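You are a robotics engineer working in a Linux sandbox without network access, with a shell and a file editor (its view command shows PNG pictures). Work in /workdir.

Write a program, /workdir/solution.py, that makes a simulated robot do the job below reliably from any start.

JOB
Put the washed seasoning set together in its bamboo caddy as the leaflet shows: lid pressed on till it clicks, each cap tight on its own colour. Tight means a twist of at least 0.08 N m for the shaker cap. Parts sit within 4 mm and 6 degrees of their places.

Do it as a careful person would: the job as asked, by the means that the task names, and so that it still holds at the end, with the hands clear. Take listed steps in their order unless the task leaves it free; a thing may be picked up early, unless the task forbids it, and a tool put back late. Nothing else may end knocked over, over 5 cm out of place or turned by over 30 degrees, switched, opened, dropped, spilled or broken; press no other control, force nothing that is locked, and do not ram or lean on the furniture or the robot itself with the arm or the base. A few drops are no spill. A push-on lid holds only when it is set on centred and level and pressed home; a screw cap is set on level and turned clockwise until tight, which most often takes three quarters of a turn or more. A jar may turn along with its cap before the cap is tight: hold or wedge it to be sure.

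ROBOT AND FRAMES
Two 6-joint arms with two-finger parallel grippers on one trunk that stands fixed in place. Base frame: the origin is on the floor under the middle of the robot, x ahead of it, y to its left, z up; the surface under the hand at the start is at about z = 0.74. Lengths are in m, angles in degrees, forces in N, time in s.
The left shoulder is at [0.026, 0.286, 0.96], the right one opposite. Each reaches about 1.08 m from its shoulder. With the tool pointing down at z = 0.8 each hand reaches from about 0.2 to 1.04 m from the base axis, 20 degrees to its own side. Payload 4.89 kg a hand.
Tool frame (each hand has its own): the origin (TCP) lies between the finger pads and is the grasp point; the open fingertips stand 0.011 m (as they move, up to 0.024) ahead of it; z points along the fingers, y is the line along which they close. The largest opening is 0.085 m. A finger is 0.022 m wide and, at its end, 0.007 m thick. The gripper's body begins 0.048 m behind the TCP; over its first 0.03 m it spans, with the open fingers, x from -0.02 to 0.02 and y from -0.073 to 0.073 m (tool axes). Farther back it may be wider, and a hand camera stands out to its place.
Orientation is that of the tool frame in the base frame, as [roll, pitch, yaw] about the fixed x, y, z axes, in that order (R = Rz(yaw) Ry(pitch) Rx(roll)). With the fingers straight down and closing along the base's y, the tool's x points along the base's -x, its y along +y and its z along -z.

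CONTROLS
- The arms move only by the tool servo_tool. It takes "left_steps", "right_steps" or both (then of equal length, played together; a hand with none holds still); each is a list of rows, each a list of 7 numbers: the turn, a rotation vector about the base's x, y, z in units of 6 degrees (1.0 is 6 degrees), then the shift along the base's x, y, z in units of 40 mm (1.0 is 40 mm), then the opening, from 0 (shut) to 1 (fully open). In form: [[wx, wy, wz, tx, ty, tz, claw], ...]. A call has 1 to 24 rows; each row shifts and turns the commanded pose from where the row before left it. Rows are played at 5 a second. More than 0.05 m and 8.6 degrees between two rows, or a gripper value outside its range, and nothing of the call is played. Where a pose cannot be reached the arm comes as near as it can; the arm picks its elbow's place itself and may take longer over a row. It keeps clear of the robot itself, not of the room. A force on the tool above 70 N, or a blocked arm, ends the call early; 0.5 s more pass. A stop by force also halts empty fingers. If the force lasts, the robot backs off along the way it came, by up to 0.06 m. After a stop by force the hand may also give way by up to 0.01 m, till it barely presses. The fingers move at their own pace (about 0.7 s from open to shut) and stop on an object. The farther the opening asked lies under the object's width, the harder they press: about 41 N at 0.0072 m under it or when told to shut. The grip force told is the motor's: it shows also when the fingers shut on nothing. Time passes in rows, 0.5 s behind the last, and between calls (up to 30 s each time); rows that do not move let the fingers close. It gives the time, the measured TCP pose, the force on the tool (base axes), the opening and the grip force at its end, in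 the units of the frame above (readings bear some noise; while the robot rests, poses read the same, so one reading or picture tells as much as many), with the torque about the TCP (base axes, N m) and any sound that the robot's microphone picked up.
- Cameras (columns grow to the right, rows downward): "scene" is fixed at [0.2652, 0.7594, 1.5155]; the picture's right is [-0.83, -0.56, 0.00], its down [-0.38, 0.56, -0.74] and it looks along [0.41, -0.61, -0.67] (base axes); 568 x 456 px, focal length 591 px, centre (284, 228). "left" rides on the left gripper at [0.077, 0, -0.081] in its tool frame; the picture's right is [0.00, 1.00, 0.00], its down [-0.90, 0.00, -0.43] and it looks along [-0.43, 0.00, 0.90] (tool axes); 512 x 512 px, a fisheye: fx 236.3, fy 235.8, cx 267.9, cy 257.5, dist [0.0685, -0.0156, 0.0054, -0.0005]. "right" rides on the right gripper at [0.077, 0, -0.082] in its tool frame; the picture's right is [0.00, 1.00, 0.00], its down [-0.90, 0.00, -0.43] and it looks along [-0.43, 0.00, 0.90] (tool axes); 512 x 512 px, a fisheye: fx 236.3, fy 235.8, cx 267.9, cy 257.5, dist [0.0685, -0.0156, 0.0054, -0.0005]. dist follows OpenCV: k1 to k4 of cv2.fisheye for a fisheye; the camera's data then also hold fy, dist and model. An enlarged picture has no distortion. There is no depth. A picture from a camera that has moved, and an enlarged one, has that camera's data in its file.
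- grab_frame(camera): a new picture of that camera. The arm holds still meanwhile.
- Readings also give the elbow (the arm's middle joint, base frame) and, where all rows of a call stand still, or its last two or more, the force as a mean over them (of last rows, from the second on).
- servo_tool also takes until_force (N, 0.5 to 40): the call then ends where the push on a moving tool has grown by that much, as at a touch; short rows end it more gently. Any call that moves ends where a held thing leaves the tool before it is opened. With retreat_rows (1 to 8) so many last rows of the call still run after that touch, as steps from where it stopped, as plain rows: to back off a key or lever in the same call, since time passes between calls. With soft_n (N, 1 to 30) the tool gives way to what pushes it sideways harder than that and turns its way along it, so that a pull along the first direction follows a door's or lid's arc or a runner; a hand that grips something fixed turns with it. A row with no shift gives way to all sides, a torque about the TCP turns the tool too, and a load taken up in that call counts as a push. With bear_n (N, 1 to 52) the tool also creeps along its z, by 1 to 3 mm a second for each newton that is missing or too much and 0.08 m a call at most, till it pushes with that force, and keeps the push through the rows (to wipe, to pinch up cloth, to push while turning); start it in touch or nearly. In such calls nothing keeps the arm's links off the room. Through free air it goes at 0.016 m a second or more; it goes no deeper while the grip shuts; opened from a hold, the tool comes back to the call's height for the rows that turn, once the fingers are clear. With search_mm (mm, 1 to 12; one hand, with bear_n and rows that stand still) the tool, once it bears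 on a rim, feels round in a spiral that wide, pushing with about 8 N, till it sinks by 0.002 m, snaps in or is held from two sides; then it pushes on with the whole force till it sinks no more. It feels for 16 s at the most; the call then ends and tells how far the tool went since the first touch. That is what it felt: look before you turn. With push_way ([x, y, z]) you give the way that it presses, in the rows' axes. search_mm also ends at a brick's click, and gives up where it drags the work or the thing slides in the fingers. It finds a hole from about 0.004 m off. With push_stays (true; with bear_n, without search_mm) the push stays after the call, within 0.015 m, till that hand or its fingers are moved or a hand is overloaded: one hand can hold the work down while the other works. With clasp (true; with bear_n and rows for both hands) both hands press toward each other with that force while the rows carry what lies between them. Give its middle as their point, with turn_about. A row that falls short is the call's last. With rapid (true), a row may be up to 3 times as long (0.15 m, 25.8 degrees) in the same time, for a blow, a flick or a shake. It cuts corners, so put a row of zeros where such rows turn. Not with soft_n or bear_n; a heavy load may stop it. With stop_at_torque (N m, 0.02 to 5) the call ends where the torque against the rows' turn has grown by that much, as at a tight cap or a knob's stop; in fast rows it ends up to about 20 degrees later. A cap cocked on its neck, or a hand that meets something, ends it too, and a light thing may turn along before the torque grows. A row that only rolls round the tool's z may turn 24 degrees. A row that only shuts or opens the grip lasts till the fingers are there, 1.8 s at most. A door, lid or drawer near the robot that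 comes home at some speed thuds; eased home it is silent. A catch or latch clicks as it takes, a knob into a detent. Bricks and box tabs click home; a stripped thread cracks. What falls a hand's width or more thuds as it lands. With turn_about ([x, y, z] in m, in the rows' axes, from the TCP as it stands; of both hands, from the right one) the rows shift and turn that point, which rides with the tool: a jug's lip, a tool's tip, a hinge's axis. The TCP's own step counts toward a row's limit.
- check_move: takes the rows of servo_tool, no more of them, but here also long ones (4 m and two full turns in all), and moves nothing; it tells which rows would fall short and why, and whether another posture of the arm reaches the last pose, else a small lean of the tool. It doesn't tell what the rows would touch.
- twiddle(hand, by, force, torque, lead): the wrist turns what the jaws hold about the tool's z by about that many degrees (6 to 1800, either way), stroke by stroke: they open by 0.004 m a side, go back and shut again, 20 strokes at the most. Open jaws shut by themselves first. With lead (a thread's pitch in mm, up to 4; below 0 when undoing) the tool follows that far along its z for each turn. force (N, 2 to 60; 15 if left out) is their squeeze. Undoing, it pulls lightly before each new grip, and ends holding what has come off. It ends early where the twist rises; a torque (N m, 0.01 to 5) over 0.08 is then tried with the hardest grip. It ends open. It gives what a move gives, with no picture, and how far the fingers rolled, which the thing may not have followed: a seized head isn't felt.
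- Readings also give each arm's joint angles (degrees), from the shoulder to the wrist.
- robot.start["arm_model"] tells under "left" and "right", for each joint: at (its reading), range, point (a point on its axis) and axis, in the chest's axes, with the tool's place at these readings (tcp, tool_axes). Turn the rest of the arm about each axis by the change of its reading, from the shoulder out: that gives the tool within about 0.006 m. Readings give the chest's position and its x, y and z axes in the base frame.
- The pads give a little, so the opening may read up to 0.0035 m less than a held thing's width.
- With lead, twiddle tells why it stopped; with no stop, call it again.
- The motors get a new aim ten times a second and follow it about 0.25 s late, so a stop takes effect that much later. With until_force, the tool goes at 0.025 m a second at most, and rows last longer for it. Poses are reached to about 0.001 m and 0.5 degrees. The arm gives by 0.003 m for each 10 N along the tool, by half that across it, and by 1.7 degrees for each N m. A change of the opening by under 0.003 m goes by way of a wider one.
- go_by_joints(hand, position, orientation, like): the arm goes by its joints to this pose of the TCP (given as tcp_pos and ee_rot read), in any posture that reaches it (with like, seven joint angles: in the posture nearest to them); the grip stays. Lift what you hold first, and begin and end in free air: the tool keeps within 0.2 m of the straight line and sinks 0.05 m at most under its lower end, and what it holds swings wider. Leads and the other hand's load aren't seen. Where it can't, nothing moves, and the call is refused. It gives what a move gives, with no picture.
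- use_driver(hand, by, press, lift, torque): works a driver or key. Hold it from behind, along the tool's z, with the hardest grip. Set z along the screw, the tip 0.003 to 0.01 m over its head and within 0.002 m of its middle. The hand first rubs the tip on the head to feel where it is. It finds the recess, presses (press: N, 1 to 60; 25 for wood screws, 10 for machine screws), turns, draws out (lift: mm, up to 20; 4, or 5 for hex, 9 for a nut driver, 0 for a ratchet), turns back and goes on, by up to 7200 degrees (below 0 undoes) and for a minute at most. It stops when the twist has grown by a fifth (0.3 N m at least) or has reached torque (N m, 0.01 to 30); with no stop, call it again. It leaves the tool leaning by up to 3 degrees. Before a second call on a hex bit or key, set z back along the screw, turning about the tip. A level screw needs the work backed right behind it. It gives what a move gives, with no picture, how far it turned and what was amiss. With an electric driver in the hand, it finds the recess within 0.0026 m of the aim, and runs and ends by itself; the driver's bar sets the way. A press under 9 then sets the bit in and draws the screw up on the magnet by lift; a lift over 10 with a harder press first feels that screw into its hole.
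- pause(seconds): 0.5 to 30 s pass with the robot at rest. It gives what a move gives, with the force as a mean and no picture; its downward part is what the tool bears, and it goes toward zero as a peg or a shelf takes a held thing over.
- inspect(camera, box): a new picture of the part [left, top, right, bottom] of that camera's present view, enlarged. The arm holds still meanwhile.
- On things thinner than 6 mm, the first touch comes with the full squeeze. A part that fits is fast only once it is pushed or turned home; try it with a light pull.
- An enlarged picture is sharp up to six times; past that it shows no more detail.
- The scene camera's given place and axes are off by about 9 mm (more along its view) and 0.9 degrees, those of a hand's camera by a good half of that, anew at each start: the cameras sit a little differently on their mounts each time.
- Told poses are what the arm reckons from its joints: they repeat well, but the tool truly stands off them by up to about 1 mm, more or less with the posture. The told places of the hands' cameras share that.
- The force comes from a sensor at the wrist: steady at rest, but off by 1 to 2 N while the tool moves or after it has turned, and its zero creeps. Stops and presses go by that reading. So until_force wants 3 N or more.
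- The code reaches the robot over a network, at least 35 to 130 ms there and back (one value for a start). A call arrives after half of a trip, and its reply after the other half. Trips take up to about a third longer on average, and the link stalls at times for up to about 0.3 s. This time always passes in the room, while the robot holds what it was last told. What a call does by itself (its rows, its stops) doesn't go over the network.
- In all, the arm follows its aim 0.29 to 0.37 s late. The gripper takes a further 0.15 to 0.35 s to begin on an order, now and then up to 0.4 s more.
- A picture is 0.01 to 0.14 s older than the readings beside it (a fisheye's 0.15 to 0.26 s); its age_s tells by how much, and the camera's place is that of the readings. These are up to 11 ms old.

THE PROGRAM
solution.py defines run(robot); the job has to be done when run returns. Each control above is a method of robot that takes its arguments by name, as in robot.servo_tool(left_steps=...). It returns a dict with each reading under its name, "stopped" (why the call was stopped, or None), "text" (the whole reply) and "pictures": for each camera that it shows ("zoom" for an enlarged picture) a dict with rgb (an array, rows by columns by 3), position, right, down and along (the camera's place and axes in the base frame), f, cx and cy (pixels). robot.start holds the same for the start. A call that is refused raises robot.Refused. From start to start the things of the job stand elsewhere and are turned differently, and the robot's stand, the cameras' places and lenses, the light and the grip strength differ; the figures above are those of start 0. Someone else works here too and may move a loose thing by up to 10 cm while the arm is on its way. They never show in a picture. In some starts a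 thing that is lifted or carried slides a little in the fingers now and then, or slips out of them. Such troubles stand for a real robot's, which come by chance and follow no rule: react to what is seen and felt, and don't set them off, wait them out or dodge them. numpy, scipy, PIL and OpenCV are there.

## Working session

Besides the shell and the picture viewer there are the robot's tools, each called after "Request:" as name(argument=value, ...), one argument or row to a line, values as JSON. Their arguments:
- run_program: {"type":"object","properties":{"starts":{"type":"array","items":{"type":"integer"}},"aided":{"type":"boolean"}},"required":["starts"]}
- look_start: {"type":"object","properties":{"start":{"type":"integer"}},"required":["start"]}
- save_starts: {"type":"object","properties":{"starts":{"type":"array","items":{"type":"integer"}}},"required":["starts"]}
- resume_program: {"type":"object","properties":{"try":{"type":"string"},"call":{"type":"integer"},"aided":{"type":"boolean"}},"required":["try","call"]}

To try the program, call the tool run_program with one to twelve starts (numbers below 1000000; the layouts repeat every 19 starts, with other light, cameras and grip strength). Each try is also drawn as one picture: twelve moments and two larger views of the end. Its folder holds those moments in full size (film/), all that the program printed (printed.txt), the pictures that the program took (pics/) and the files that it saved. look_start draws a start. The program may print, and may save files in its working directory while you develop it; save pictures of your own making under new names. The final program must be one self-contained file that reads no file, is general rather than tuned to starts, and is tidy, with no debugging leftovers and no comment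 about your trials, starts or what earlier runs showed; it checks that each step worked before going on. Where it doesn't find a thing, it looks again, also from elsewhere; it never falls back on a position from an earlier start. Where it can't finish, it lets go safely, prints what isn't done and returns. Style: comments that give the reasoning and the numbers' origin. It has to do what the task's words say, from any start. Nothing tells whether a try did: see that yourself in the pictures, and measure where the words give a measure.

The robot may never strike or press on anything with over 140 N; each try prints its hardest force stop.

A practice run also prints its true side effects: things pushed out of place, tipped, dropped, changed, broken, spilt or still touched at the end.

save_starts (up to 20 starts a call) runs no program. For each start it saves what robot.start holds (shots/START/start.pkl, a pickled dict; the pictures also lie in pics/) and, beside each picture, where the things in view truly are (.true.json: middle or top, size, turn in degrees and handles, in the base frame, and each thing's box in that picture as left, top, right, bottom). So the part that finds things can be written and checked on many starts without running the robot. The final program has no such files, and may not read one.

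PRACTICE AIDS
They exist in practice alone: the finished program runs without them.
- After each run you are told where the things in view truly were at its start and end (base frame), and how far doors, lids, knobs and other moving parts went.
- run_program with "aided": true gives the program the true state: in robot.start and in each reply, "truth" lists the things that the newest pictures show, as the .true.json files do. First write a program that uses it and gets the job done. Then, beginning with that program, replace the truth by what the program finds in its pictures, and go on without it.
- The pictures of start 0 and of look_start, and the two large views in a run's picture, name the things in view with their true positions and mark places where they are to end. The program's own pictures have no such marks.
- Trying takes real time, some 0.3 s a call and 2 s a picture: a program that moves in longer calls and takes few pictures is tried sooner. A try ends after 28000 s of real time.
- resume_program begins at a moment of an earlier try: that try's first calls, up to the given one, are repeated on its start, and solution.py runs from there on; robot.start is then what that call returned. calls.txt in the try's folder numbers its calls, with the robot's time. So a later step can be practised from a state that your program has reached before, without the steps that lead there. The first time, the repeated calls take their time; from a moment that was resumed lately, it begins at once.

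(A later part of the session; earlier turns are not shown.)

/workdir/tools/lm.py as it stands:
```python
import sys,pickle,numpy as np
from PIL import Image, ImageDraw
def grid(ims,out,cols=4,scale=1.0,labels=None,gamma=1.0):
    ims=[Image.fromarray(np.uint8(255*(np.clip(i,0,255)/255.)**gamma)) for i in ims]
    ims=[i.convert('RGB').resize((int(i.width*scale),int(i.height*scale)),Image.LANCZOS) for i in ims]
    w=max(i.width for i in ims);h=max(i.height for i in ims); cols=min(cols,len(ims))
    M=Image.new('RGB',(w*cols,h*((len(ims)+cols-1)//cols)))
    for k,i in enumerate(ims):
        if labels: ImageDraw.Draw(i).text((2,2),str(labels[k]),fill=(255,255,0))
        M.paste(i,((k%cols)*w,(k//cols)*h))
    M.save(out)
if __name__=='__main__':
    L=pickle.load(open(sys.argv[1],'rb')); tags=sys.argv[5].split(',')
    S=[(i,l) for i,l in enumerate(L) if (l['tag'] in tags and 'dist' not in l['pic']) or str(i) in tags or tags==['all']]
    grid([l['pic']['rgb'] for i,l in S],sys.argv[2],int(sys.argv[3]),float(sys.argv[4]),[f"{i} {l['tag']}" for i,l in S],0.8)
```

```bash
cd /workdir && cat src/d_view.py src/e_find.py src/f_arm.py
```

```text
# ---------------------------------------------------------------- pictures

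class View:
    """One picture with its camera. `tool` is the hand's pose, `mount` the camera's on the hand."""

    def __init__(self, picture, tool, mount, opening):
        self.lens, self.tool, self.opening = picture, tool, opening
        self.mount = mount  #dev
        self.pose = tool @ mount
        self.eye = self.pose[:3, 3]
        self.rgb = np.float32(picture["rgb"])
        # Brightness and two colour differences. Shadows only change the first, so colour counts more.
        self.tones = self.rgb @ np.float32([[0.33, 1.0, 0.5], [0.34, -1.0, 0.5], [0.33, 0.0, -1.0]])

    def pixels(self, points):
        """Where points of the base frame show in the picture."""
        local = carry(inverse(self.pose), points)
        lens, across, depth = self.lens, local[..., :2], local[..., 2:]
        if "dist" in lens:
            radius = length(across)[..., None] + 1e-12
            angle = np.minimum(np.arctan2(radius, depth), 1.6)
            across = across / radius * angle * np.polyval([*lens["dist"][::-1], 1.0], angle ** 2)
        else:
            across = across / np.maximum(depth, 1e-3)
        return across * [lens["f"], lens.get("fy", lens["f"])] + [lens["cx"], lens["cy"]]

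    def holds(self, pixels, border=3):
        """Which pixels lie in the picture; a fisheye's corners are black beyond 1.15 f."""
        inside = np.all((pixels > border) & (pixels < np.array(self.rgb.shape[1::-1]) - 1 - border), axis=-1)
        if "dist" in self.lens:
            inside &= length(pixels - [self.lens["cx"], self.lens["cy"]]) < 1.15 * self.lens["f"]
        return inside

    def sees(self, points, covers=()):
        """Which points are in the picture, hidden neither by the hand nor by the things in `covers`."""
        seen = self.holds(self.pixels(points))
        for shape, place in [(hand_shape(self.opening), self.tool), *((c.kind.shape, c.pose) for c in covers)]:
            back = inverse(place)
            seen[seen] = ~shape.hides(carry(back, self.eye), carry(back, points[seen]))
        return seen

    def in_front(self, kind, pose, things):
        """Those of the things that may stand between the camera and a thing at that pose."""
        line = np.linspace(self.eye, carry(pose, [0, 0, kind.height / 2]), 30)
        return [thing for thing in things if thing.distance(line).min() < np.hypot(kind.radius, kind.height / 2)]

    def scale_at(self, point):
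        """Pixels for each metre at that point."""
        slopes = (self.pixels(point + MM * np.eye(3)) - self.pixels(point)) / MM
        return np.sqrt(np.sum(slopes ** 2) / 2)


def sample(image, pixels):
    """Bilinear look-up at an array of (column, row) pairs of any shape."""
    flat = np.float32(pixels).reshape(-1, 2)
    rows = -(-len(flat) // 1024)
    padded = np.resize(flat, (max(rows, 1), 1024, 2))
    found = cv2.remap(image, padded, None, cv2.INTER_LINEAR, borderMode=cv2.BORDER_REPLICATE)
    return found.reshape(padded.size // 2, -1)[:len(flat)].reshape(pixels.shape[:-1] + image.shape[2:])


class Outline:
    """The edge points of a shape that a view should show, given the things that may cover them."""

    def __init__(self, view, shape, pose, covers=()):
        seen = shape.edges_seen(carry(inverse(pose), view.eye))
        points = carry(pose, shape.points[seen])
        pixels = view.pixels(points)
        along = view.pixels(points + 0.1 * MM * shape.tangents[seen] @ pose[:3, :3].T) - pixels
        keep = view.sees(points, covers)
        self.share_seen = keep.mean()
        self.scale = view.scale_at(points[keep].mean(axis=0)) if keep.any() else 1.0
        keep &= length(along) > 0.02 * MM * self.scale      # not edges that point at the camera
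        self.view, self.points, self.pixels = view, shape.points[seen[keep]], pixels[keep]
        self.normals = unit(along[keep])[:, ::-1] * [1, -1]

    def find_edges(self, reach):
        """Notes the six sharpest steps in the picture across each point, within reach (m)."""
        steps = np.arange(-int(reach * self.scale) - 4, int(reach * self.scale) + 5)
        line = self.pixels[:, None] + steps[None, :, None] * self.normals[:, None]
        aside = self.normals[:, None, ::-1] * [-1.5, 1.5]
        left, middle, right = (sample(self.view.tones, line + side * aside) for side in (-1, 0, 1))
        profile = (left + middle + right) / 3
        across = length(profile[:, 3:-1] - profile[:, 1:-3] + 0.5 * (profile[:, 4:] - profile[:, :-4])) / 4
        lengthwise = length((right - left)[:, 1:-3] + (right - left)[:, 2:-2] + (right - left)[:, 3:-1]) / 9
        before, peak, after = across[:, :-2], across[:, 1:-1], across[:, 2:]
        # An edge that runs the wrong way, or a step as weak as the grain, doesn't count.
        valid = (peak > before) & (peak >= after) & (peak > 1.0) & (lengthwise[:, 1:-1] < 0.5 * peak + 0.5)
        valid &= self.view.holds(line[:, 3:-3], border=2)
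        place = steps[3:-3] + 0.5 * (before - after) / np.minimum(before - 2 * peak + after, -1e-6)
        best = np.argsort(-peak * valid, axis=1)[:, :6]
        strength = np.take_along_axis(peak * valid, best, 1)
        self.offsets = np.take_along_axis(np.where(valid, place, 0), best, 1)
        # Sharpening leaves weak echoes beside a strong edge: they are weighed against it.
        self.weights = strength ** 2 / (strength ** 2 + 2.0 ** 2 + (0.3 * strength[:, :1]) ** 2)

    def moved(self, pose):
        """How far (px) each point has moved across its edge at another pose."""
        return np.sum((self.view.pixels(carry(pose, self.points)) - self.pixels) * self.normals, axis=1)

    def pull(self, moved, blur):
        """How far (px) the steps within about `blur` px draw each point, and how surely."""
        gaps = self.offsets - moved[..., None]
        odds = self.weights * np.exp(-0.5 * (gaps / blur) ** 2)
        total = odds.sum(axis=-1)
        return (odds * gaps).sum(axis=-1) / (total + 1e-12), total / (total + 0.1)

    def slopes(self, pose):
        """How the points move across their edges with each of a pose's six changes."""
        return np.stack([self.moved(nudged(pose, step)) / 1e-5 for step in 1e-5 * np.eye(6)], axis=1)

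    def weight(self, blur):
        """Neighbouring points err alike, so a whole outline counts as no more than eight readings."""
        return 8 / max(len(self.points), 50) / blur ** 2


# ---------------------------------------------------------------- finding things

def slack(aside, up, tilt, yaw):
    """Six changes, as columns, by which a standing thing's pose may well be off (mm and degrees)."""
    return np.diag([aside * MM, aside * MM, up * MM, *np.radians([tilt, tilt, yaw])])


STANDING = slack(3, 0.5, 0.2, 5)
FROM_AFAR = slack(3, 4, 0.6, 5)     # allows for a camera whose place on the hand is only as told


def fit(view, shape, pose, give, reach=3 * MM, covers=()):
    """The pose within reach that fits a picture best, and the share of the edges found there.

    Thin walls show as pairs of edges, and a fit can settle on the wrong one of a pair. So the
    first round sets out from 60 poses spread over the slack `give`, and the best one goes on.
    """
    first = pose
    tried = np.random.default_rng(0).normal(size=(60, 6)) * np.linspace(0, 1, 60)[:, None]
    for span in (reach, max(reach / 4, 0.8 * MM), 0.6 * MM):
        outline = Outline(view, shape, pose, covers)
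        if len(outline.points) < 25:
            return pose, 0.0
        outline.find_edges(span)
        slopes = outline.slopes(pose) @ give
        strayed = np.linalg.solve(give, change_between(first, pose))
        finest = max(0.2 * MM * outline.scale, 0.7)
        for blur in np.geomspace(max(0.3 * span * outline.scale, finest), finest, 8):
            gaps, sure = outline.pull(tried @ slopes.T, blur)
            weighted = slopes.T * sure[:, None] * outline.weight(blur)
            wanted = weighted @ gaps[..., None] - (strayed + tried)[..., None]
            tried = tried + np.linalg.solve(weighted @ slopes + np.eye(6), wanted)[..., 0]
        _, sure = outline.pull(tried @ slopes.T, finest)
        best = np.argmax(sure.mean(axis=1) - 0.005 * length(strayed + tried) ** 2)
        pose, share = nudged(pose, give @ tried[best]), np.mean(sure[best] > 0.5)
        tried = np.zeros((1, 6))
    return pose, share


def best_of(fits):
    return max(fits, key=lambda item: item[1])


@functools.lru_cache(maxsize=8)
def edge_directions(view, blur):
    """For each pixel the cosine and sine of twice the edge's angle, fading out where there is none."""
    smooth = cv2.GaussianBlur(view.tones, None, max(0.7, 0.5 * blur))
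    gx, gy = (cv2.Sobel(smooth, cv2.CV_32F, dx, 1 - dx, scale=1 / 8) for dx in (1, 0))
    xx, yy, xy = (cv2.GaussianBlur(np.sum(a * b, axis=2), None, 0.7 * blur) for a, b in ((gx, gx), (gy, gy), (gx, gy)))
    return np.float32(np.dstack([xx - yy, 2 * xy]) / (xx + yy + 3.0 / max(blur, 1) ** 2)[..., None])


def search(view, kind, pose, radius, swing, give, covers=()):
    """Slides and turns a shape round a pose; returns the best fit and its share of edges."""
    middle = carry(pose, [0, 0, kind.height / 2])
    step = max(1.5 * MM, 1.6 / view.scale_at(middle), radius / 12)
    directions = edge_directions(view, round(0.8 * step * view.scale_at(middle), 1))
    ticks = step * np.arange(-round(radius / step), round(radius / step) + 1)
    moves = np.array([(x, y, 0) for x in ticks for y in ticks if np.hypot(x, y) <= radius + step / 2])
    swing = min(swing, kind.period / 2 if abs(pose[2, 2]) > 0.9 else 180)
    lever = length((carry(pose, kind.hull) - middle)[:, :2]).max()
    found = []
    for yaw in np.linspace(-swing, swing, 1 + 2 * int(np.ceil(np.radians(swing) * lever / (2 * step)))):
        turned = swung(pose, middle, yaw)
        outline = Outline(view, kind.shape, turned, covers)
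        if len(outline.points) < 25:
            continue
        some = np.linspace(0, len(outline.points) - 1, min(120, len(outline.points))).astype(int)
        nx, ny = outline.normals[some].T
        there = sample(directions, view.pixels(carry(turned, outline.points[some]) + moves[:, None]))
        scores = (there[..., 0] @ (nx * nx - ny * ny) + there[..., 1] @ (2 * nx * ny)) / len(some)
        found.append((scores.max(), shift(*moves[np.argmax(scores)]) @ turned))
    found.sort(key=lambda item: -item[0])
    fits = [fit(view, kind.shape, guess, give, 2 * step, covers) for _, guess in found[:3]]
    return best_of([(pose, 0.0), *fits])


def search_in_depth(view, kind, pose, radius, swing, give, covers=()):
    """The same at several distances. A camera whose place is only as told may be 25 mm off along its view."""
    first, share = best = search(view, kind, pose, radius, swing, give, covers)
    for nearer in (-8, 8, -16, 16, -24, 24):
        if share > 0.3 and best[1] < 0.9:
            guess = shift(*nearer * MM * unit(view.eye - first[:3, 3])) @ first
            best = best_of([best, search(view, kind, guess, 0.02, 4, give, covers)])
    return best


def way_of_search(kind):
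    """Only the caddy is looked for before the cameras are calibrated."""
    return search_in_depth if kind is CADDY else search


# The parts' hues (degrees) in light that shows the cups white. The table then has TABLE_COLOUR.
HUES = {"red": 4, "orange": 17, "bamboo": 36, "yellow": 43, "lime": 100, "green": 130}
TABLE_COLOUR = np.float32([0.82, 1.0, 0.9])
NEAREST, FARTHEST = 0.42, 1.25      # the stretch of x in which things are looked for


def table_grid(view, height, spacing):
    """Points of a level plane within 0.4 m to either side of the camera."""
    xs, ys = np.arange(NEAREST, FARTHEST, spacing), view.eye[1] + np.arange(-0.4, 0.4, spacing)
    return np.dstack([*np.meshgrid(xs, ys), np.full((len(ys), len(xs)), height)])


def colour_gains(view):
    """Factors that undo a camera's colour cast, from a view in which the table prevails."""
    points = table_grid(view, TABLE, 0.02).reshape(-1, 3)
    points = points[(np.abs(points[:, 0] - (NEAREST + FARTHEST) / 2) < 0.2) & view.sees(points)]
    return TABLE_COLOUR / np.maximum(np.median(sample(view.rgb, view.pixels(points)), axis=0), 1)


def hue_saturation_value(rgb):
    return np.moveaxis(cv2.cvtColor(np.float32(rgb), cv2.COLOR_RGB2HSV), -1, 0)


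def colour_spots(view, gains, patch, colour, level):
    """Places (x, y) where a thing on that level might show such a patch, the likeliest first."""
    spacing = max(2.0, patch.outer / 16)
    points = table_grid(view, level + patch.height * MM, spacing * MM)
    pixels = view.pixels(points)
    hue, saturation, value = hue_saturation_value(sample(cv2.GaussianBlur(view.rgb, None, 0.7), pixels) * gains)
    if colour == "white":
        likeness = np.exp(-(saturation / 0.12) ** 2) * np.minimum(value / 2, 1)
    else:
        likeness = np.exp(-(wrapped(hue - HUES[colour]) / 16) ** 2) * np.minimum(saturation * value / 0.5, 1)
    # The colour has to fill the patch and to stop at a band of 15 mm along its border.
    ticks = spacing * np.arange(-int((patch.outer + 20) / spacing), int((patch.outer + 20) / spacing) + 1)
    radius = np.hypot(*np.meshgrid(ticks, ticks))
    beyond = np.maximum(radius - patch.outer, patch.inner - radius)
    inside, band = beyond <= 0, (beyond > 5) & (beyond < 20)
    scores = cv2.filter2D(np.float32(likeness * view.holds(pixels)), -1, inside / inside.sum() - band / band.sum())
    # Beyond 42 degrees from straight down, things hide each other too much.
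    scores[length(points[..., :2] - view.eye[:2]) > 0.9 * (view.eye[2] - TABLE)] = 0
    while scores.max() > 0.13:
        best = points[np.unravel_index(np.argmax(scores), scores.shape)]
        scores[length(points - best) < (patch.outer + 10) * MM] = 0
        yield best[:2]


def colour_of(view, gains, kind, pose, covers):
    """Which of the set's three colours a cap or a shaker has; None if too little of it shows."""
    spots = pose @ np.array(kind.paint)
    points = spots[:, :3, 3]
    facing = np.sum(spots[:, :3, 2] * unit(view.eye - points), axis=1) > 0.15
    points = points[facing & view.sees(points, covers)]
    if len(points) < 5:
        return None
    hues = hue_saturation_value(sample(cv2.GaussianBlur(view.rgb, None, 1), view.pixels(points))[None] * gains)[0]
    misses = {colour: np.median(np.abs(wrapped(hues - HUES[colour]))) for colour in POCKET_OF}
    note("    hues", np.median(wrapped(hues - 60)) + 60)  #dev
    return min(misses, key=misses.get)


def candidates(view, gains, thing, known):
    """Poses at which the thing may stand in a wide view from above, the best fitting first."""
    kind, patch = thing.kind, thing.kind.patch
    fits = []
    for x, y in itertools.islice(colour_spots(view, gains, patch, patch.colour or thing.colour, TABLE), 40):
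        guess = shift(x, y, TABLE)
        covers = view.in_front(kind, guess, known)
        taken = any(other.distance([x, y, TABLE + MM]) < 0 for other in known)
        if taken or not view.sees(carry(guess, [[0, 0, patch.height * MM]]), covers)[0]:
            continue
        fits.append(way_of_search(kind)(view, kind, guess, (8 + 0.4 * patch.outer) * MM, 180, FROM_AFAR, covers))
        if len(fits) == 8:
            break
    # In a wide view the real thing shows 0.6 of its edges or more.
    return [pose for pose, share in sorted(fits, key=lambda item: -item[1]) if share > 0.5]


def true_mount(told, sightings):
    """The camera's place on the hand at which all sightings of one standing thing agree.

    A sighting is the tool's pose and the thing's pose as the camera saw it. Also returns where
    the thing stands and the largest distance by which a sighting still disagrees.
    """
    def misses(values):
        mount, standing = nudged(told, values[:6]), upright(*values[6:8], TABLE, values[8])
        return np.array([change_between(standing, tool @ mount @ seen) for tool, seen in sightings])

    def weighed(values):
        # A sighting's place is good to about 0.3 mm. Its slant mostly repeats what was assumed.
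        return (misses(values) / np.diag(slack(0.3, 0.4, 2, 0.2))).ravel()

    first = sightings[0][0] @ told @ sightings[0][1]
    best = least_squares(weighed, np.r_[np.zeros(6), first[:2, 3], yaw_of(first)], x_scale="jac").x
    note("    misses", (misses(best) * [1e3, 1e3, 1e3, 57, 57, 57]).round(1).tolist())  #dev
    return nudged(told, best[:6]), upright(*best[6:8], TABLE, best[8]), length(misses(best)[:, :3]).max()


# ---------------------------------------------------------------- the arms

class Trouble(Exception):
    """A step did not go as it should."""


class GiveUp(Exception):
    """The job cannot be finished."""


class Arm:
    """One arm with its gripper and camera. Openings are in mm."""

    def __init__(self, robot, side, readings):
        self.robot, self.side, self.readings = robot, side, readings
        self.sign = 1 if side == "left" else -1
        self.bias = np.zeros(6)                   # how the readings differ from the poses that come with pictures
        self.aim = self.pose                      # the commanded pose, from which rows count
        self.claw = min(self.opening, FULLY_OPEN)
        self.told_mount = self.mount = inverse(self.pose) @ camera_pose(robot.start["pictures"][side])
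        self.calibrated = False

        model = robot.start["arm_model"][side]
        joints = np.array(model["point"]) + readings["chest position"]
        hinge = np.array(model["axis"][1])
        self.base = joints[0]
        self.sidestep = (joints[6] - joints[0]) @ hinge
        self.wrist_link = (joints[6] - joints[5]) @ model["axis"][5] * self.sign
        self.tool_length = abs((model["tcp"] - np.array(model["point"][5])) @ model["axis"][6])
        # Upper arm and forearm, less 6 mm, which keeps the elbow bent by 14 degrees or more.
        self.span = sum(length(np.cross(joints[k + 1] - joints[k], hinge)) for k in (2, 3)) - 6 * MM

    @property
    def pose(self):
        pose = shift(*self.readings[f"{self.side}_tcp_pos"])
        pose[:3, :3] = Rotation.from_euler("xyz", self.readings[f"{self.side}_ee_rot"], degrees=True).as_matrix()
        return nudged(pose, -self.bias)

    @property
    def opening(self):
        return self.readings[f"{self.side}_opening"] / MM

    @property
    def force(self):
        return np.array(self.readings[f"{self.side}_ft_force"])

    @property
    def twist(self):
        """The torque about the plumb line, positive where it opposes a clockwise turn."""
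        return self.readings[f"{self.side}_ft_torque"][2]

    def grips(self, width):
        """Whether the fingers have shut on something that wide; the pads give by up to 3.5 mm."""
        return max(width - 4, 1.0) < self.opening < width + 3

    def posture(self, poses):
        """For tool poses: the reach to spare (m), the last joint's angle and the arm's heading (degrees)."""
        wrist = poses[..., :3, 3] - self.tool_length * poses[..., :3, 2] - self.base
        heading = np.arctan2(wrist[..., 1], wrist[..., 0]) - np.arcsin(self.sidestep / length(wrist[..., :2]))
        hinge = np.stack([-np.sin(heading), np.cos(heading), 0 * heading], axis=-1)
        link = unit(np.cross(poses[..., :3, 2], hinge))
        spare = self.span - length(wrist - self.wrist_link * link - self.sidestep * hinge)
        roll = np.arctan2(-np.sum(poses[..., :3, 1] * link, axis=-1), -np.sum(poses[..., :3, 0] * link, axis=-1))
        return spare, np.degrees(roll), np.degrees(heading)

    def reaches(self, poses, spare=0.0):
        """The last joint ends at 175 degrees; 10 are kept for corrections."""
        left, roll, _ = self.posture(poses)
        return (left >= spare) & (np.abs(roll) <= 165)

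    def line(self, start, goal, step=0.04, ease=True):
        """Poses for the rows of a straight move. The hand rolls the way that its last joint allows."""
        ends = []
        for pose in (start, goal):
            lean = np.cross(-UP, pose[:3, 2])
            lean = unit(lean) * np.arctan2(length(lean), -pose[2, 2])
            _, roll, heading = self.posture(pose)
            yaw = yaw_of(nudged(pose, np.r_[0, 0, 0, -lean]) @ DOWN)
            ends.append(np.r_[pose[:3, 3], lean, np.radians(roll + heading + wrapped(yaw - roll - heading))])
        way = ends[1] - ends[0]
        rows = max(length(way[:3]) / step, (length(way[3:6]) + abs(way[6])) / np.radians(7.5), 1)
        pace = np.ones(int(np.ceil(rows)))
        if ease and rows > 1:
            pace = np.convolve(pace, [1, 1, 1])
        between = ends[0] + np.outer(np.cumsum(pace) / pace.sum(), way)
        return [nudged(turn("z", np.degrees(state[6])) @ DOWN, state[:6]) for state in between]

    def drawn_in(self, pose):
        """The pose, moved toward the shoulder as far as is needed to reach it."""
        for _ in range(3):
            inward = unit((self.base - pose[:3, 3]) * [1, 1, 0])
            pose = shift(*inward * max(0.0, -self.posture(pose)[0])) @ pose
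        return pose

    def match_readings(self, poses, cameras):
        """Brings the readings in line with the cameras' poses, which differ from them by up to 1 mm.

        The pairs are spread evenly round the hand's axis. So their mean difference is the part
        that is fixed in the room, and what remains turns with the hand and belongs to the mount.
        """
        pairs = list(zip(poses, cameras))
        bias = np.mean([change_between(camera @ inverse(self.told_mount), pose) for pose, camera in pairs], axis=0)
        rest = [change_between(self.told_mount, inverse(nudged(pose, -bias)) @ camera) for pose, camera in pairs]
        self.told_mount = nudged(self.told_mount, np.mean(rest, axis=0))
        self.bias, self.aim = self.bias + bias, nudged(self.aim, -bias)

    def call(self, control, **arguments):
        try:
            reply = getattr(self.robot, control)(**arguments)
        except self.robot.Refused as refusal:
            raise Trouble(f"{control} was refused: {refusal}") from refusal
        self.readings.update(reply)
        return reply

    def play(self, poses, may_stop=False, **options):
        """Moves through the poses, one row each, and returns the last reply."""
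        for first in range(0, len(poses), 24):
            part = [self.drawn_in(pose) for pose in poses[first:first + 24]]
            changes = map(change_between, [self.aim, *part], part)
            rows = [np.r_[np.degrees(c[3:]) / 6, c[:3] / 0.04, self.claw / FULLY_OPEN].tolist() for c in changes]
            reply = self.call("servo_tool", **{f"{self.side}_steps": rows}, **options)
            short = "out of reach" in reply["text"]
            self.aim = self.pose if reply["stopped"] or short else part[-1]
            if short or (reply["stopped"] and not may_stop):
                raise Trouble(reply["stopped"] or f"the {self.side} hand could not reach its aim")
            if reply["stopped"]:
                break
        return reply

    def move(self, goal, step=0.04):
        return self.play(self.line(self.aim, goal, step))

    def rise(self, height, step=0.015):
        return self.move(shift(z=height) @ self.aim, step)

    def feel(self, goal, force=4.0, step=0.004):
        """Moves slowly until it meets something; tells whether it did."""
        poses = self.line(self.aim, goal, step, ease=False)
        return bool(self.play(poses, may_stop=True, until_force=force)["stopped"])

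    def settle(self):
        """Waits in free air: pictures are up to 0.26 s older than the pose that comes with them."""
        self.call("pause", seconds=0.5)
        off = change_between(self.aim, self.pose)
        # More than the arm's own 1 mm and 0.5 degrees: a stop or a push has changed the command.
        if length(off[:3]) > 1.0 * MM or length(off[3:]) > np.radians(0.6):
            self.aim = self.pose

    def set_claw(self, opening):
        self.claw = float(np.clip(opening, 0, FULLY_OPEN))
        return self.play([self.aim] * 2)

    def look(self, points=None):
        """A picture from the hand's camera, enlarged round these points if they lie close enough together."""
        opening = round(max(self.opening, 0))
        picture = None
        if points is not None:
            whole = View(self.robot.start["pictures"][self.side], self.pose, self.mount, opening)
            pixels = whole.pixels(points)
            low, high, size = pixels.min(axis=0), pixels.max(axis=0), whole.rgb.shape[0]
            # No finer than the sharp six times; a wide box would be stretched at its edges and gain nothing.
            half = max((high - low).max() / 2 + 8, size / 12)
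            if half < size / 3.6:
                middle = np.clip((low + high) / 2, half, size - half)
                box = [int(round(value)) for value in (*(middle - half), *(middle + half))]
                picture = self.call("inspect", camera=self.side, box=box)["pictures"]["zoom"]
        if picture is None:
            picture = self.call("grab_frame", camera=self.side)["pictures"][self.side]
        return View(picture, camera_pose(picture) @ inverse(self.told_mount), self.mount, opening)


def camera_pose(picture):
    pose = shift(*picture["position"])
    axes = np.c_[picture["right"], picture["down"], picture["along"]]
    pose[:3, :3] = Rotation.from_matrix(axes).as_matrix()
    return pose
```

```bash
cd /workdir && cat src/g_plan.py src/h_scene.py src/z_dev.py
```

```text
# ---------------------------------------------------------------- planning

@dataclass(eq=False)
class Grasp:
    grip: Grip
    lean: int
    tool: np.ndarray    # in the part's frame

    @property
    def opened(self):
        return round(self.grip.width + 2 * self.grip.gap)

    @property
    def cost(self):
        """Leaning lengthens the reach but uses less of the pads. One way it also lowers the camera."""
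        return self.grip.cost + abs(self.lean) * (1.3 if self.lean < 0 else 1.0)


@dataclass(eq=False)
class Transfer:
    cost: float
    thing: Thing
    arm: Arm
    grasp: Grasp
    goal: np.ndarray            # the part's pose at the end
    seat: np.ndarray = None     # the same in its base's frame; None where it is only set on the table

    @property
    def arrived(self):
        return self.thing.rests_at(self.goal, 3 * MM if self.seat is None else self.thing.proud)


@functools.lru_cache(maxsize=None)
def grasps_of(kind):
    grasps = []
    for grip in kind.grips:
        sides = (0, 180) if grip.x or grip.y or grip.every == 360 else (0,)
        leans = range(grip.leans[0], grip.leans[1] + 1, 5)
        for around, side, lean in itertools.product(range(0, 360, grip.every), sides, leans):
            tip = grip.low + PAD_HALF_WIDTH * abs(np.sin(np.radians(lean)))
            middle = (tip + grip.top) / 2
            back = fingertip(grip.width) - (middle - tip) / np.cos(np.radians(lean))
            spot = turn("z", around) @ upright(grip.x * MM, grip.y * MM, middle * MM, grip.yaw + side)
            grasps.append(Grasp(grip, lean, spot @ turn("y", lean) @ DOWN @ shift(z=-back * MM)))
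    return grasps


def clearance(points, things):
    """The least distance from the points to the things, up to 30 mm."""
    least = 0.03
    for thing in things:
        around = thing.kind.radius + thing.kind.height + least
        near = points[length(points - thing.pose[:3, 3]) < around]
        if len(near):
            least = min(least, thing.distance(near).min())
    return least


def crowding(tool, opening, things):
    """A cost for the hand at this pose: none with 8 mm of room all round, endless under 1 mm."""
    points = carry(tool, hand_points(opening))
    bulk = points[hand_points(opening)[:, 2] < -0.02]
    room = min(clearance(points, things), bulk[:, 2].min() - TABLE) / MM
    return np.inf if room < 1 else 0.7 * max(0.0, 8 - room) ** 2


STROKE_STEP = 7.5       # degrees in a row; the limit is 8.6
THREAD = 560            # degrees from setting a cap on to tight


def stroke(arm, tool, opening, centre, step, others):
    """The poses through which a hand can swing on about a cap's plumb line."""
    poses = np.array([swung(tool, centre, angle) for angle in np.arange(step, 360 * np.sign(step), step)])
    poses = poses[:np.argmin(arm.reaches(poses, 2 * MM))]
    return list(itertools.takewhile(lambda pose: crowding(pose, opening, others) < 25, poses))


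def screwing_cost(arm, tool, opening, centre, others):
    """Five for each stroke. A leaning hand swings on a cone, of which the arm reaches only a part."""
    ahead, back = (STROKE_STEP * len(stroke(arm, tool, opening, centre, step, others))
                   for step in (-STROKE_STEP, STROKE_STEP))
    return 5 * (THREAD - ahead) / (ahead + back) if ahead >= 45 else np.inf


def best_transfer(arms, grasps, thing, start, goals, others, seating, limit=np.inf):
    """The cheapest way for one hand to bring a part to one of the goals, or None. No start: it is in the hand."""
    goals = [pose for goal in goals for pose in thing.kind.alike(goal)]
    tools = np.array([grasp.tool for grasp in grasps])
    puts = np.array(goals)[:, None] @ tools
    dislikes = np.array([grasp.cost if grasp.grip.seating or not seating else np.inf for grasp in grasps])
    for mishap in thing.mishaps:
        dislikes += 20 * (length(tools[:, :3, 3] - mishap[:3, 3]) < 0.015) * (np.abs(tools[:, :3, 1] @ mishap[:3, 1]) > 0.9)
    options = []
    for arm in arms:
        # The part must be able to go straight up and down; 3 mm are kept for what a closer look may change.
        spare = 0 if start is None else 3 * MM
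        able = arm.reaches(puts, spare) & arm.reaches(shift(z=thing.depth * seating + 0.012) @ puts, spare)
        roll = arm.posture(puts)[1]
        costs = dislikes + abs(roll) / 60
        if start is not None:
            takes = start @ tools
            able &= arm.reaches(takes, spare) & arm.reaches(shift(z=0.05) @ takes) & (takes[:, 2, 2] < -0.6)
            costs += abs(arm.posture(takes)[1] - roll) / 60
        options += [(costs[i, k], arm, i, k) for i, k in zip(*np.nonzero(able))]
    best, at_start, at_goal = None, {}, {}
    for cost, arm, i, k in sorted(options, key=lambda option: option[0]):
        if cost >= limit:
            break
        opened = grasps[k].opened
        if k not in at_start:
            at_start[k] = 0 if start is None else crowding(start @ tools[k], opened, others)
        cost += at_start[k]
        if cost >= limit:
            continue
        key = arm.side, opened, (puts[i, k].round(4) + 0.0).tobytes()
        if key not in at_goal:
            at_goal[key] = crowding(puts[i, k], opened, others)
            if seating and thing.kind is CAP:
                at_goal[key] += screwing_cost(arm, puts[i, k], opened, goals[i][:3, 3], others)
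        cost += at_goal[key]
        if cost < limit:
            best, limit = Transfer(cost, thing, arm, grasps[k], goals[i]), cost
    return best


def resting_places(arms, thing, others, area):
    """Some free places on the table for a part on its way, each with a cost; the best first.

    `area` is a polygon that is known to be table. A place should leave 40 mm for the fingers
    and lie where both hands reach it upright.
    """
    low, high = area.min(axis=0), area.max(axis=0)
    grid = itertools.product(np.arange(low[0], high[0], 0.015), np.arange(low[1], high[1], 0.015))
    spots = np.array([(x, y, TABLE + 5 * MM) for x, y in grid if cv2.pointPolygonTest(area, (x, y), False) >= 0])
    room = np.full(len(spots), 1.0)
    for other in others:
        room = np.minimum(room, other.distance(spots) - thing.kind.radius)
        if other.kind in (FRAME, TUB):
            room[length(spots - other.pose[:3, 3]) < other.kind.radius] = 0
    spots = spots[:, :2]
    farthest = np.max([length(spots - arm.base[:2]) for arm in arms], axis=0)
    costs = 600 * np.maximum(0, 0.04 - room) + 100 * np.maximum(0, farthest - 0.86)
    costs += 10 * (length(spots - thing.base.pose[:2, 3]) + length(spots - thing.pose[:2, 3]))
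    costs[room < 0.012] = np.inf
    for _ in range(8):
        k = np.argmin(costs)
        if costs[k] < np.inf:
            for yaw in range(0, thing.kind.period or 1, 30):
                yield upright(*spots[k], TABLE, yaw), costs[k]
        costs[length(spots - spots[k]) < 0.06] = np.inf


def free_seats(arms, thing, others):
    """Where a part may go. Far seats come first, while their neighbours leave room for any grip."""
    seats = [thing.base.pose @ seat for seat in thing.seats]
    seats = [seat for seat in seats if not any(other.seated and other.kind is thing.kind
                                               and apart(other.pose, seat) < 0.02 for other in others)]
    far = [seat for seat in seats if all(arm.posture(shift(z=0.14) @ seat @ DOWN)[0] < 0 for arm in arms)]
    return far or seats


def plan(arms, thing, goals, others, area, begun=None):
    """The next transfer for a part: to one of its seats, or first to a place from where that goes better.

    If the part is in a hand already, `begun` is the transfer that it was taken for.
    """
    if begun:
        first_leg = functools.partial(best_transfer, [begun.arm], [begun.grasp], thing, None)
    else:
        first_leg = functools.partial(best_transfer, arms, grasps_of(thing.kind), thing, thing.pose)
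    best, limit = first_leg(goals, others, True) if goals else None, np.inf
    if best:
        best.seat = inverse(thing.base.pose) @ best.goal
        # Setting a part down on the way is worth it only if it saves 25 degrees of lean or the like.
        limit = 0 if begun or best.arrived else best.cost - 25
    for place, cost in resting_places(arms, thing, others, area) if limit > 0 else ():
        first = cost < limit and first_leg([place], others, False, limit - cost)
        if not first:
            continue
        cost += first.cost
        if goals:
            second = best_transfer(arms, grasps_of(thing.kind), thing, place, goals, others, True, limit - cost)
            cost += second.cost if second else np.inf
        if cost < limit:
            best, limit = first, cost
    return best


# ---------------------------------------------------------------- knowing where things are

FOUND = 0.55        # share of its edges by which a thing is known in a close view; it mostly shows over 0.8
LOOKOUT = 0.31      # the hand's height over the table for a wide view; it clears the leaflet's top
# Where the camera goes (x, y). The first four show the whole table, the others show it from elsewhere.
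LOOKOUTS = [(0.78, y) for y in (0.15, 0.45, -0.15, -0.45)]
MORE_LOOKOUTS = [(x, y) for x in (0.62, 0.9) for y in (0.6, 0.3, 0.0, -0.3, -0.6)]


class Scene:
    """The arms and the things on the table: finds the things and moves the hands clear of them."""

    def __init__(self, robot):
        readings = dict(robot.start)
        self.arms = [Arm(robot, side, readings) for side in HANDS]
        self.caddy, self.leaflet = Thing("caddy", CADDY), Thing("leaflet", LEAFLET)
        self.parts = leaflet_steps(self.caddy)
        self.things = [self.caddy, self.leaflet, *self.parts]
        self.carried = None     # the transfer under way while a hand holds a part

    def others(self, *left_out):
        return [thing for thing in self.things if thing.found and thing not in left_out]

    def load_of(self, arm):
        return self.carried.thing if self.carried and self.carried.arm is arm else None

    def travel(self, arm, goal):
        for other in self.arms:
            if other is not arm:
                self.park(other)
        self.fly(arm, goal)

    def park(self, arm):
        """Takes a hand to its own end of the table, unless it is out of the way already."""
        if arm.sign * arm.aim[1, 3] < 0.45:
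            self.fly(arm, shift(0.68, 0.52 * arm.sign, TABLE + 0.2) @ DOWN)

    def fly(self, arm, goal):
        """Straight up, across above all parts, and straight down to the goal."""
        load = self.load_of(arm)
        points = np.r_[hand_points(round(max(arm.opening, 0))), hand_points(round(arm.claw))]
        if load:
            # The load stays clear even if it slides to the very tips.
            grasp = self.carried.grasp
            sagged = shift(z=0.008 - grasp.grip.depth) @ arm.aim @ inverse(grasp.tool)
            points = np.r_[points, carry(inverse(arm.aim) @ sagged, load.kind.hull)]
        floor = max([TABLE + SHAKER.height] + [part.hull[:, 2].max() for part in self.others(load, self.leaflet)]) + 0.015

        def aloft(pose):
            return shift(z=max(0.0, floor - carry(pose, points)[:, 2].min())) @ pose

        def room(poses):
            return min(clearance(carry(pose, points), self.others(self.caddy, *self.parts)) for pose in poses)

        # Where the hand or its load would swing too near the leaflet, the way bends toward the robot.
        up, over = aloft(arm.aim), aloft(goal)
        for back in (0, 0.05, 0.1, 0.15, 0.2):
            stops = [up, shift(-back) @ up, shift(-back) @ over, over] if back else [up, over]
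            across = [aloft(pose) for leg in itertools.pairwise(stops) for pose in arm.line(*leg)]
            if room(across) > 0.7 * room([up, over]):
                break
        arm.play(arm.line(arm.aim, up, 0.03) + across + arm.line(over, goal, 0.03))
        arm.settle()
        if load:
            load.pose = arm.pose @ inverse(self.carried.grasp.tool)

    def look_down(self, x, y):
        """Takes a free hand's camera over that spot, the fingers toward the middle, and returns the arm."""
        arm = min(self.arms, key=lambda arm: (self.load_of(arm) is not None, -arm.sign * y))
        if self.caddy.found and not arm.calibrated:
            self.calibrate(arm)
        arm.claw = FULLY_OPEN
        self.travel(arm, upright(x, y, TABLE + LOOKOUT, -90 * arm.sign) @ DOWN @ shift(-arm.mount[0, 3]))
        return arm

    def find_missing(self):
        """Looks for the caddy, then for the leaflet and the parts, from as many places as it takes."""
        for group in ([self.caddy], self.parts):
            missing = [thing for thing in group if not thing.found]
            lookouts = LOOKOUTS + MORE_LOOKOUTS
            last_seen = [thing.pose[:2, 3] for thing in missing if thing.pose is not None]
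            if last_seen:
                lookouts.sort(key=lambda spot: length(spot - last_seen[0]))
            while missing:
                if not lookouts:
                    raise GiveUp(f"the {missing[0].name} is nowhere to be seen")
                self.discover(self.look_down(*lookouts.pop(0)), missing)
                missing = [thing for thing in missing if not thing.found]
            if not self.leaflet.found:
                self.find_leaflet()

    def discover(self, arm, missing):
        """Picks likely places from a wide view, and makes sure of each in an enlarged one."""
        wide = arm.look()
        gains = colour_gains(wide)
        show("wide", self.caddy, wide, np.eye(4), 0)  #dev
        for sought in {(thing.kind, thing.kind.patch.colour or thing.colour): thing for thing in missing}.values():
            kind = sought.kind
            for guess in candidates(wide, gains, sought, self.others()):
                if all(thing.found for thing in missing if thing.kind is kind):
                    break
                view = arm.look(carry(guess, kind.hull))
                covers = view.in_front(kind, guess, self.others())
                pose, share = way_of_search(kind)(view, kind, guess, 4 * MM, 180 if kind is DIPPER else 6, FROM_AFAR, covers)
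                left = [thing for thing in missing if thing.kind is kind and not thing.found]
                colour = colour_of(view, gains, kind, pose, covers) if kind.paint and len(left) > 1 else left[0].colour
                show("seek", sought, view, pose, share)  #dev
                thing = next((thing for thing in left if thing.colour == colour), None)
                taken = any(other.distance(carry(pose, [0, 0, 8 * MM])) < 0 for other in self.others())
                if thing and share > FOUND and not taken and Outline(view, kind.shape, pose, covers).share_seen > 0.7:
                    self.place(thing, upright(*pose[:2, 3], TABLE, yaw_of(pose)))

    def place(self, thing, pose):
        """Notes where a thing is. What sits in the caddy has gone where the caddy went."""
        if thing is self.caddy and not thing.found:
            for part in self.parts:
                if part.seated:
                    part.pose, part.found = pose @ inverse(thing.pose) @ part.pose, True
        thing.pose, thing.found = pose, True

    def lose(self, thing):
        """Marks a thing that isn't where it was, so that it is looked for."""
        lost = [self.caddy, *(part for part in self.parts if part.seated)] if thing.seated or thing is self.caddy else [thing]
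        for each in lost:
            each.found = False
        raise Trouble(f"the {thing.name} is not where it was")

    def find_leaflet(self):
        """The leaflet's board faces the robot from behind the caddy, leaning back by 30 degrees."""
        arm = self.arms[0]
        if not arm.calibrated:
            self.calibrate(arm)
        x, y = self.caddy.pose[:2, 3]
        for aside in (0, 0.2, -0.2):
            self.travel(arm, shift(x - 0.05, y + aside, TABLE + LOOKOUT) @ turn("y", -35) @ DOWN)
            view = arm.look()
            pose, share = search(view, LEAFLET, shift(x + 0.25, y + aside, TABLE) @ turn("y", 30), 0.14, 25, FROM_AFAR)
            show("leaf", self.leaflet, view, pose, share)  #dev
            # Its printed grid lets a wrong pose show up to 0.7 of the edges.
            if share > 0.75:
                return self.place(self.leaflet, pose)
        raise GiveUp("the leaflet is nowhere to be seen")

    def calibrate(self, arm):
        """Finds the camera's true place on the hand from eight views of the caddy.

        Rolling the hand on the spot shows the camera's offset; doing so at two heights shows its slant.
        """
        poses, cameras, seen, caddy = [], [], [], self.caddy.pose
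        arm.claw = FULLY_OPEN
        for back, height, rolls in ((0.0, 0.135, (-135, -45, 45, 135)), (0.14, 0.33, (135, 45, -45, -135))):
            spot = arm.drawn_in(shift(*self.caddy.pose[:2, 3] + [-back, back * arm.sign], TABLE + height) @ DOWN)
            for roll in rolls:
                self.travel(arm, swung(spot, spot[:3, 3], roll + arm.posture(spot)[2]))
                view = arm.look(carry(caddy, CADDY.hull))
                covers = view.in_front(CADDY, caddy, self.others(self.caddy))
                caddy, share = search_in_depth(view, CADDY, caddy, 0.04, 4, FROM_AFAR, covers)
                show("cal", self.caddy, view, caddy, share)  #dev
                if share < FOUND:
                    self.lose(self.caddy)
                poses.append(arm.pose)
                cameras.append(camera_pose(view.lens))
                seen.append((share, cameras[-1], inverse(view.pose) @ caddy))
        arm.match_readings(poses, cameras)
        # A right fit shows 0.9 of the edges. Up to two poorer ones are left out.
        least = min(0.8, sorted(share for share, _, _ in seen)[2])
        sightings = [(camera @ inverse(arm.told_mount), pose) for share, camera, pose in seen if share >= least]
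        mount, self.caddy.pose, miss = true_mount(arm.told_mount, sightings)
        note("mount", arm.side, _d(arm.told_mount, mount), round(miss / MM, 2), (arm.told_mount[:3, 3] / MM).round(2), _d(np.eye(4), nudged(np.eye(4), arm.bias)))  #dev
        # Sightings agree to 1 mm unless the caddy was moved meanwhile.
        if miss > 2 * MM:
            self.lose(self.caddy)
        arm.mount, arm.calibrated = mount, True

    def measure(self, arm, thing, give=STANDING, about=None):
        """A close look at a thing, or at its part round a point. Returns the pose seen, or None."""
        points = carry(thing.pose, thing.kind.shape.points)
        view = arm.look(points[length(points - (thing.pose[:3, 3] if about is None else about)) < 0.095])
        covers = view.in_front(thing.kind, thing.pose, self.others(thing))
        pose, share = fit(view, thing.kind.shape, thing.pose, give, 4 * MM, covers)
        if share < 0.8:
            pose, share = best_of([(pose, share), search(view, thing.kind, thing.pose, 0.015, 15, give, covers)])
        show("meas", thing, view, pose, share)  #dev
        return thing.kind.nearest_alike(pose, thing.pose) if share > FOUND else None

    def confirm(self, arm, thing, about=None):
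        """Brings a resting thing's pose up to date. Its height and slant are known better than they are seen."""
        pose = self.measure(arm, thing, STANDING, about)
        if pose is None:
            self.lose(thing)
        thing.pose = nudged(thing.pose, change_between(thing.pose, pose) * [1, 1, 0, 0, 0, 1])

    def check_around(self, arm, spot, left_out):
        """Makes sure that the loose things near a spot have not been moved, as far as they show."""
        view = arm.look()
        for thing in self.others(self.leaflet, *left_out):
            if not thing.seated and thing.distance(spot) < 0.15:
                covers = view.in_front(thing.kind, thing.pose, self.others(thing))
                if Outline(view, thing.kind.shape, thing.pose, covers).share_seen > 0.6:
                    pose, share = fit(view, thing.kind.shape, thing.pose, STANDING, 4 * MM, covers)
                    if share < 0.55: show("near", thing, view, pose, share)  #dev
                    if share < 0.35:
                        self.lose(thing)




# ======================================================================== DEV ONLY
import pickle, time, traceback
_LOG = open("log.txt", "w")
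_VIEWS = []
_STATE = {"n": 0, "t": 0, "truth": None}
np.set_printoptions(suppress=True, linewidth=200)


def note(*a):
    print(f"[{_STATE['n']} {_STATE['t']:.0f}s]", *a, file=_LOG, flush=True)


def _d(a, b):
    return (change_between(a, b) * [1e3, 1e3, 1e3, 57.3, 57.3, 57.3]).round(1)


def show(tag, thing, view, pose, share):
    ref = inverse(view.tool) if tag == "held" else np.eye(4)
    note(f"  v{len(_VIEWS)}", tag, thing.name, "%.2f" % share, "F" if "dist" in view.lens else "", _d(ref @ thing.pose, ref @ pose) if thing.pose is not None and tag not in ("seek", "wide") else (pose[:3, 3].round(3).tolist(), round(yaw_of(pose))))
    job = _STATE["job"]
    pic = dict(view.lens)
    pic["rgb"] = cv2.imencode(".png", np.uint8(pic["rgb"]))[1]
    _VIEWS.append(dict(tag=tag, name=thing.name, index=job.things.index(thing), pic=pic, tool=view.tool, mount=view.mount, opening=view.opening,
                       pose=pose, prior=thing.pose, share=share, world=[t.pose for t in job.things], found=[t.found for t in job.things], seated=[t.seated for t in job.things],
                       mounts=[a.mount for a in job.arms], n=_STATE["n"]))


class _Spy:
    def __init__(self, robot):
        self._robot, self.start, self.Refused = robot, robot.start, robot.Refused

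    def __getattr__(self, name):
        def call(**kw):
            r = getattr(self._robot, name)(**kw)
            _STATE["n"] += 1
            _STATE["t"] = r.get("t", _STATE["t"])
            odd = [k for k in r["text"].split("\n") if not k.startswith(("left_", "right_", "t:", "chest", "left joints", "right joints", "taken")) and "times" not in k and "as much as was asked" not in k]
            if odd:
                note("   !", name, odd)
            return r
        return call


_run = run


def run(robot):
    t0 = time.time()
    try:
        _run(_Spy(robot))
    except Exception:
        note(traceback.format_exc())
        print("CRASH", traceback.format_exc()[-300:])
    note("END real %.0f cpu %.0f" % (time.time() - t0, time.process_time()))
    pickle.dump(_VIEWS, open("views.pkl", "wb"))
```

```bash
cd /workdir && ls; ls runs | tail -5; cat tools/sum.py; cat tools/lib.py; cat tools/ed.py; cat build.sh
```

```text
build.sh
exp
pics
runs
shots
solution.py
src
start0
tools
v
014_start51
014_start52
014_start54
014_start55
014_start57
import sys,re,glob,numpy as np
def vec(l):
    m=re.findall(r'\[([-\d\. e]+)\]',l); return np.array(m[0].split(),float) if m else None
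for d in sorted(glob.glob(f'/workdir/runs/{sys.argv[1]}_*')):
    if sys.argv[2:] and d.split('start')[-1] not in sys.argv[2:]: continue
    L=open(d+'/log.txt').read().split('\n'); out=[]; turns=[]; last=None
    for l in L:
        n=l.split(' ')[0][1:]; b=l.split('] ',1)[-1].strip()
        if b.startswith('TROUBLE'): out.append(f"{n}:T({b[8:].replace('stopped in ','').replace('; the commanded pose is now the measured one','')[:60]})")
        elif b.startswith('mount') and float(b.split(']')[1].split()[0])>1: out.append(n+':'+b[:70])
        elif re.match(r'v\d+ (held|meas|near)',b):
            sh=float(re.search(r' (\d\.\d\d) ',b).group(1)); v=vec(b)
            if sh<0.68 and 'near' not in b or sh<0.4 or ('held' in b and (np.abs(v[:3]).max()>2.5 or np.abs(v[3:]).max()>2)): out.append(' '.join(b.split()))
        elif b.startswith('down') and not b.startswith('down 0 True'): out.append(n+':'+' '.join(b.split()[:3]))
        elif b.startswith('slid') and float(b.split()[1])>2.5: out.append(n+':'+b)
        elif b.startswith('screw'): last=b.split()[1]
        elif b.startswith(('PLAN','END')):
            if last: turns.append(last); last=None
        elif b.startswith('review'):
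            v=vec(b)
            if v is None or np.hypot(*v[:2])>2.2 or abs(v[2])>1 or np.abs(v[3:]).max()>3.2: out.append(' '.join(b.split()))
        elif b.startswith('!') and 'torque grew' not in b and 'left the tool' not in b and "['heard: snap']" not in b: out.append(n+':'+b[:100])
        elif b.startswith('!') and 'thud' in b: out.append(n+':thud')
        elif 'Traceback' in b: out.append('CRASH')
    print(d.split('/')[-1],'turns',*turns,'|',' | '.join(out))
import pickle,json,sys,time,types,glob,os
sys.path.insert(0,'/workdir/tools')
for f in sorted(glob.glob('/workdir/src/[a-y]_*.py')): exec(compile(open(f).read(),f,'exec'))
from lm import grid
np.set_printoptions(suppress=True,linewidth=200,precision=3)
def note(*a): pass
def mkview(r):
    if r['pic']['rgb'].ndim<3: r['pic']['rgb']=cv2.imdecode(r['pic']['rgb'],1)
    return View(r['pic'],r['tool'],r['mount'],r['opening'])
def world(r):
    c=Thing('caddy',CADDY); T=[c,Thing('leaflet',LEAFLET)]+leaflet_steps(c)
    for t,p,f,se in zip(T,r['world'],r['found'],r['seated']): t.pose,t.found,t.seated=p,f,se
    return T
def overlay(view,items,scale=2,gamma=0.8,covers=()):
    im=np.uint8(255*(np.clip(view.rgb,0,255)/255)**gamma)
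    im=cv2.resize(im,None,fx=scale,fy=scale,interpolation=cv2.INTER_CUBIC)
    for shape,pose,col in items:
        try: o=Outline(view,shape,pose,covers)
        except Exception as e: print(e); continue
        for p in o.pixels:
            cv2.circle(im,tuple(int(round(v*16)) for v in (p+0.5)*scale-0.5),24,col,-1,cv2.LINE_AA,4)
    return im
def D(a,b): return (change_between(a,b)*[1e3,1e3,1e3,57.3,57.3,57.3]).round(1)
NAMES={'tub':'clear tub','dipper':'little dipper','lid':'tub lid','green shaker':'peppercorn shaker','yellow shaker':'cumin shaker','red shaker':'chilli shaker','green cap':'shaker cap','yellow cap':'shaker cap','red cap':'shaker cap','caddy':'bamboo caddy'}
def truth(s):
    s%=19; T={}
    for c in ('scene','left','right'):
        for t in json.load(open(f'/workdir/shots/{s}/pics/000_{c}.true.json'))['things']: T[(t['name'],tuple(t['centre']))]=t
    T=list(T.values())
    if s==8: T.append(dict(name='bamboo caddy',centre=[0.89,0.047,0.752],yaw=-90))
    if s==16: T.append(dict(name='bamboo caddy',centre=[0.84,0.047,0.752],yaw=-90))
    return T
def _p(path):
    if '/' in path: return path
    return '/workdir/src/'+path+('' if path.endswith('.py') else '.py')
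def sub(path, old, new):
    path=_p(path)
    s=open(path).read(); assert s.count(old)==1,(path,old,s.count(old)); open(path,'w').write(s.replace(old,new))
def between(path, a, b, new):
    path=_p(path)
    s=open(path).read(); i=s.index(a); j=s.index(b,i+1) if b else len(s); open(path,'w').write(s[:i]+new+s[j:])
#!/bin/bash
# ./build.sh dev|final [extra.py] -> solution.py ; lines ending in #dev are dropped from the final build
cd /workdir
if [ "$1" = dev ]; then cat src/[a-z]_*.py > solution.py; else cat src/[a-y]_*.py | grep -v '#dev$' > solution.py; fi
[ -n "$2" ] && cat $2 >> solution.py; python3 -c "import ast;ast.parse(open('solution.py').read())"
```

```bash
cd /workdir && grep -E "PLAN.*cap|screw|regrip|slid|torque" runs/014_start45/log.txt | cut -c1-170 | head -60; ls runs/014_start45; head -5 runs/014_start45/calls.txt
```

```text
[277 466s] slid -0.0
[339 561s] PLAN green cap left 0 37 True 6
[356 593s] slid -0.6
[357 598s] screw 165 [-0.7 -0.7 -0.7] [ 1.1 -1.4 -0.1] 0.03 36.8
[358 600s] screw 180 [-0.2 -0.4 -0.8] [-2.3 -2.   3.2] 0.0 36.8
[362 613s] regrip [-6.2 -4.1  5.1] -0.04 -0.04
[363 619s] screw 345 [-0.3 -0.8 -3.7] [4.2 2.  0. ] 0.07 36.5
[364 624s] screw 488 [ 0.  -0.6 -4.8] [ 0.6 -0.7  3.3] 0.02 36.5
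[368 638s] regrip [-4.2 -2.1  4.8] -0.03 -0.04
[369 640s]    ! servo_tool ['stopped in row 8 (left hand): the torque grew by the amount asked; the commanded pose is now the measured one']
[369 640s] screw 540 [ 0.7 -0.8 -6.4] [ 0.6 -0.4  0.9] 0.0 36.8
[370 642s]    ! servo_tool ['stopped in row 5 (left hand): the torque grew by the amount asked; the commanded pose is now the measured one']
[370 642s] screw 545 [-0.2 -1.2 -6.4] [ 0.5 -0.5 -0.1] 0.1 36.8
[375 648s] PLAN yellow cap right 0 37 True 7
[391 677s] slid -0.8
[392 681s] screw 135 [-0.3 -0.  -0.5] [-5.6 -0.7 -0.5] -0.1 36.8
[396 694s] regrip [4.1 1.4 4.2] 0.12 0.14
[397 700s] screw 300 [-0.7 -0.2 -3.3] [-5.   1.1 -1.3] -0.11 36.8
[398 704s] screw 442 [ 0.8  0.1 -4.5] [-3.3 -0.3  0.4] -0.1 36.8
[402 718s] regrip [4.  0.4 4.1] 0.12 0.12
[403 721s]    ! servo_tool ['stopped in row 9 (right hand): the torque grew by the amount asked; the commanded pose is now the measured one']
[403 721s] screw 496 [ 0.9 -1.  -6.5] [-0.7  0.  -0.6] -0.01 36.8
[404 723s]    ! servo_tool ['stopped in row 7 (right hand): the torque grew by the amount asked; the commanded pose is now the measured one']
[404 723s] screw 504 [ 0.5 -1.1 -6.4] [-0.1 -1.   0.2] -0.02 36.8
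[409 728s] PLAN red cap right 0 37 True 6
[423 751s] slid 0.2
[424 756s] screw 165 [-0.5 -0.5 -0.8] [-3.7 -1.7 -0.7] -0.15 36.5
[425 758s] screw 225 [ 0.1 -0.3 -1.4] [-1.7 -1.9  3.4] -0.02 36.5
[429 772s] regrip [6.7 1.5 6.6] 0.19 0.19
[430 778s] screw 390 [ 0.  -0.5 -4.4] [-1.4 -0.7 -1.3] -0.1 36.8
[431 782s] screw 532 [ 0.6  0.4 -5.3] [-2.5 -1.9  0.5] 0.0 36.8
[435 797s] regrip [3.7 0.8 3.8] 0.11 0.1
[436 798s]    ! servo_tool ['stopped in row 3 (right hand): the torque grew by the amount asked; the commanded pose is now the measured one']
[436 798s] screw 540 [ 0.9  0.6 -7.2] [0.3 0.3 0.4] 0.0 36.8
[437 799s]    ! servo_tool ['stopped in row 5 (right hand): the torque grew by the amount asked; the commanded pose is now the measured one']
[437 799s] screw 544 [ 0.6  0.3 -7.2] [-0.1 -0.4 -0.1] 0.07 36.8
calls.txt
film
film.png
log.txt
pics
printed.txt
solution.py
views.pkl
1 2.6 s servo_tool
2 3.6 s pause
3 7.7 s servo_tool
4 8.8 s pause
5 8.8 s grab_frame
```

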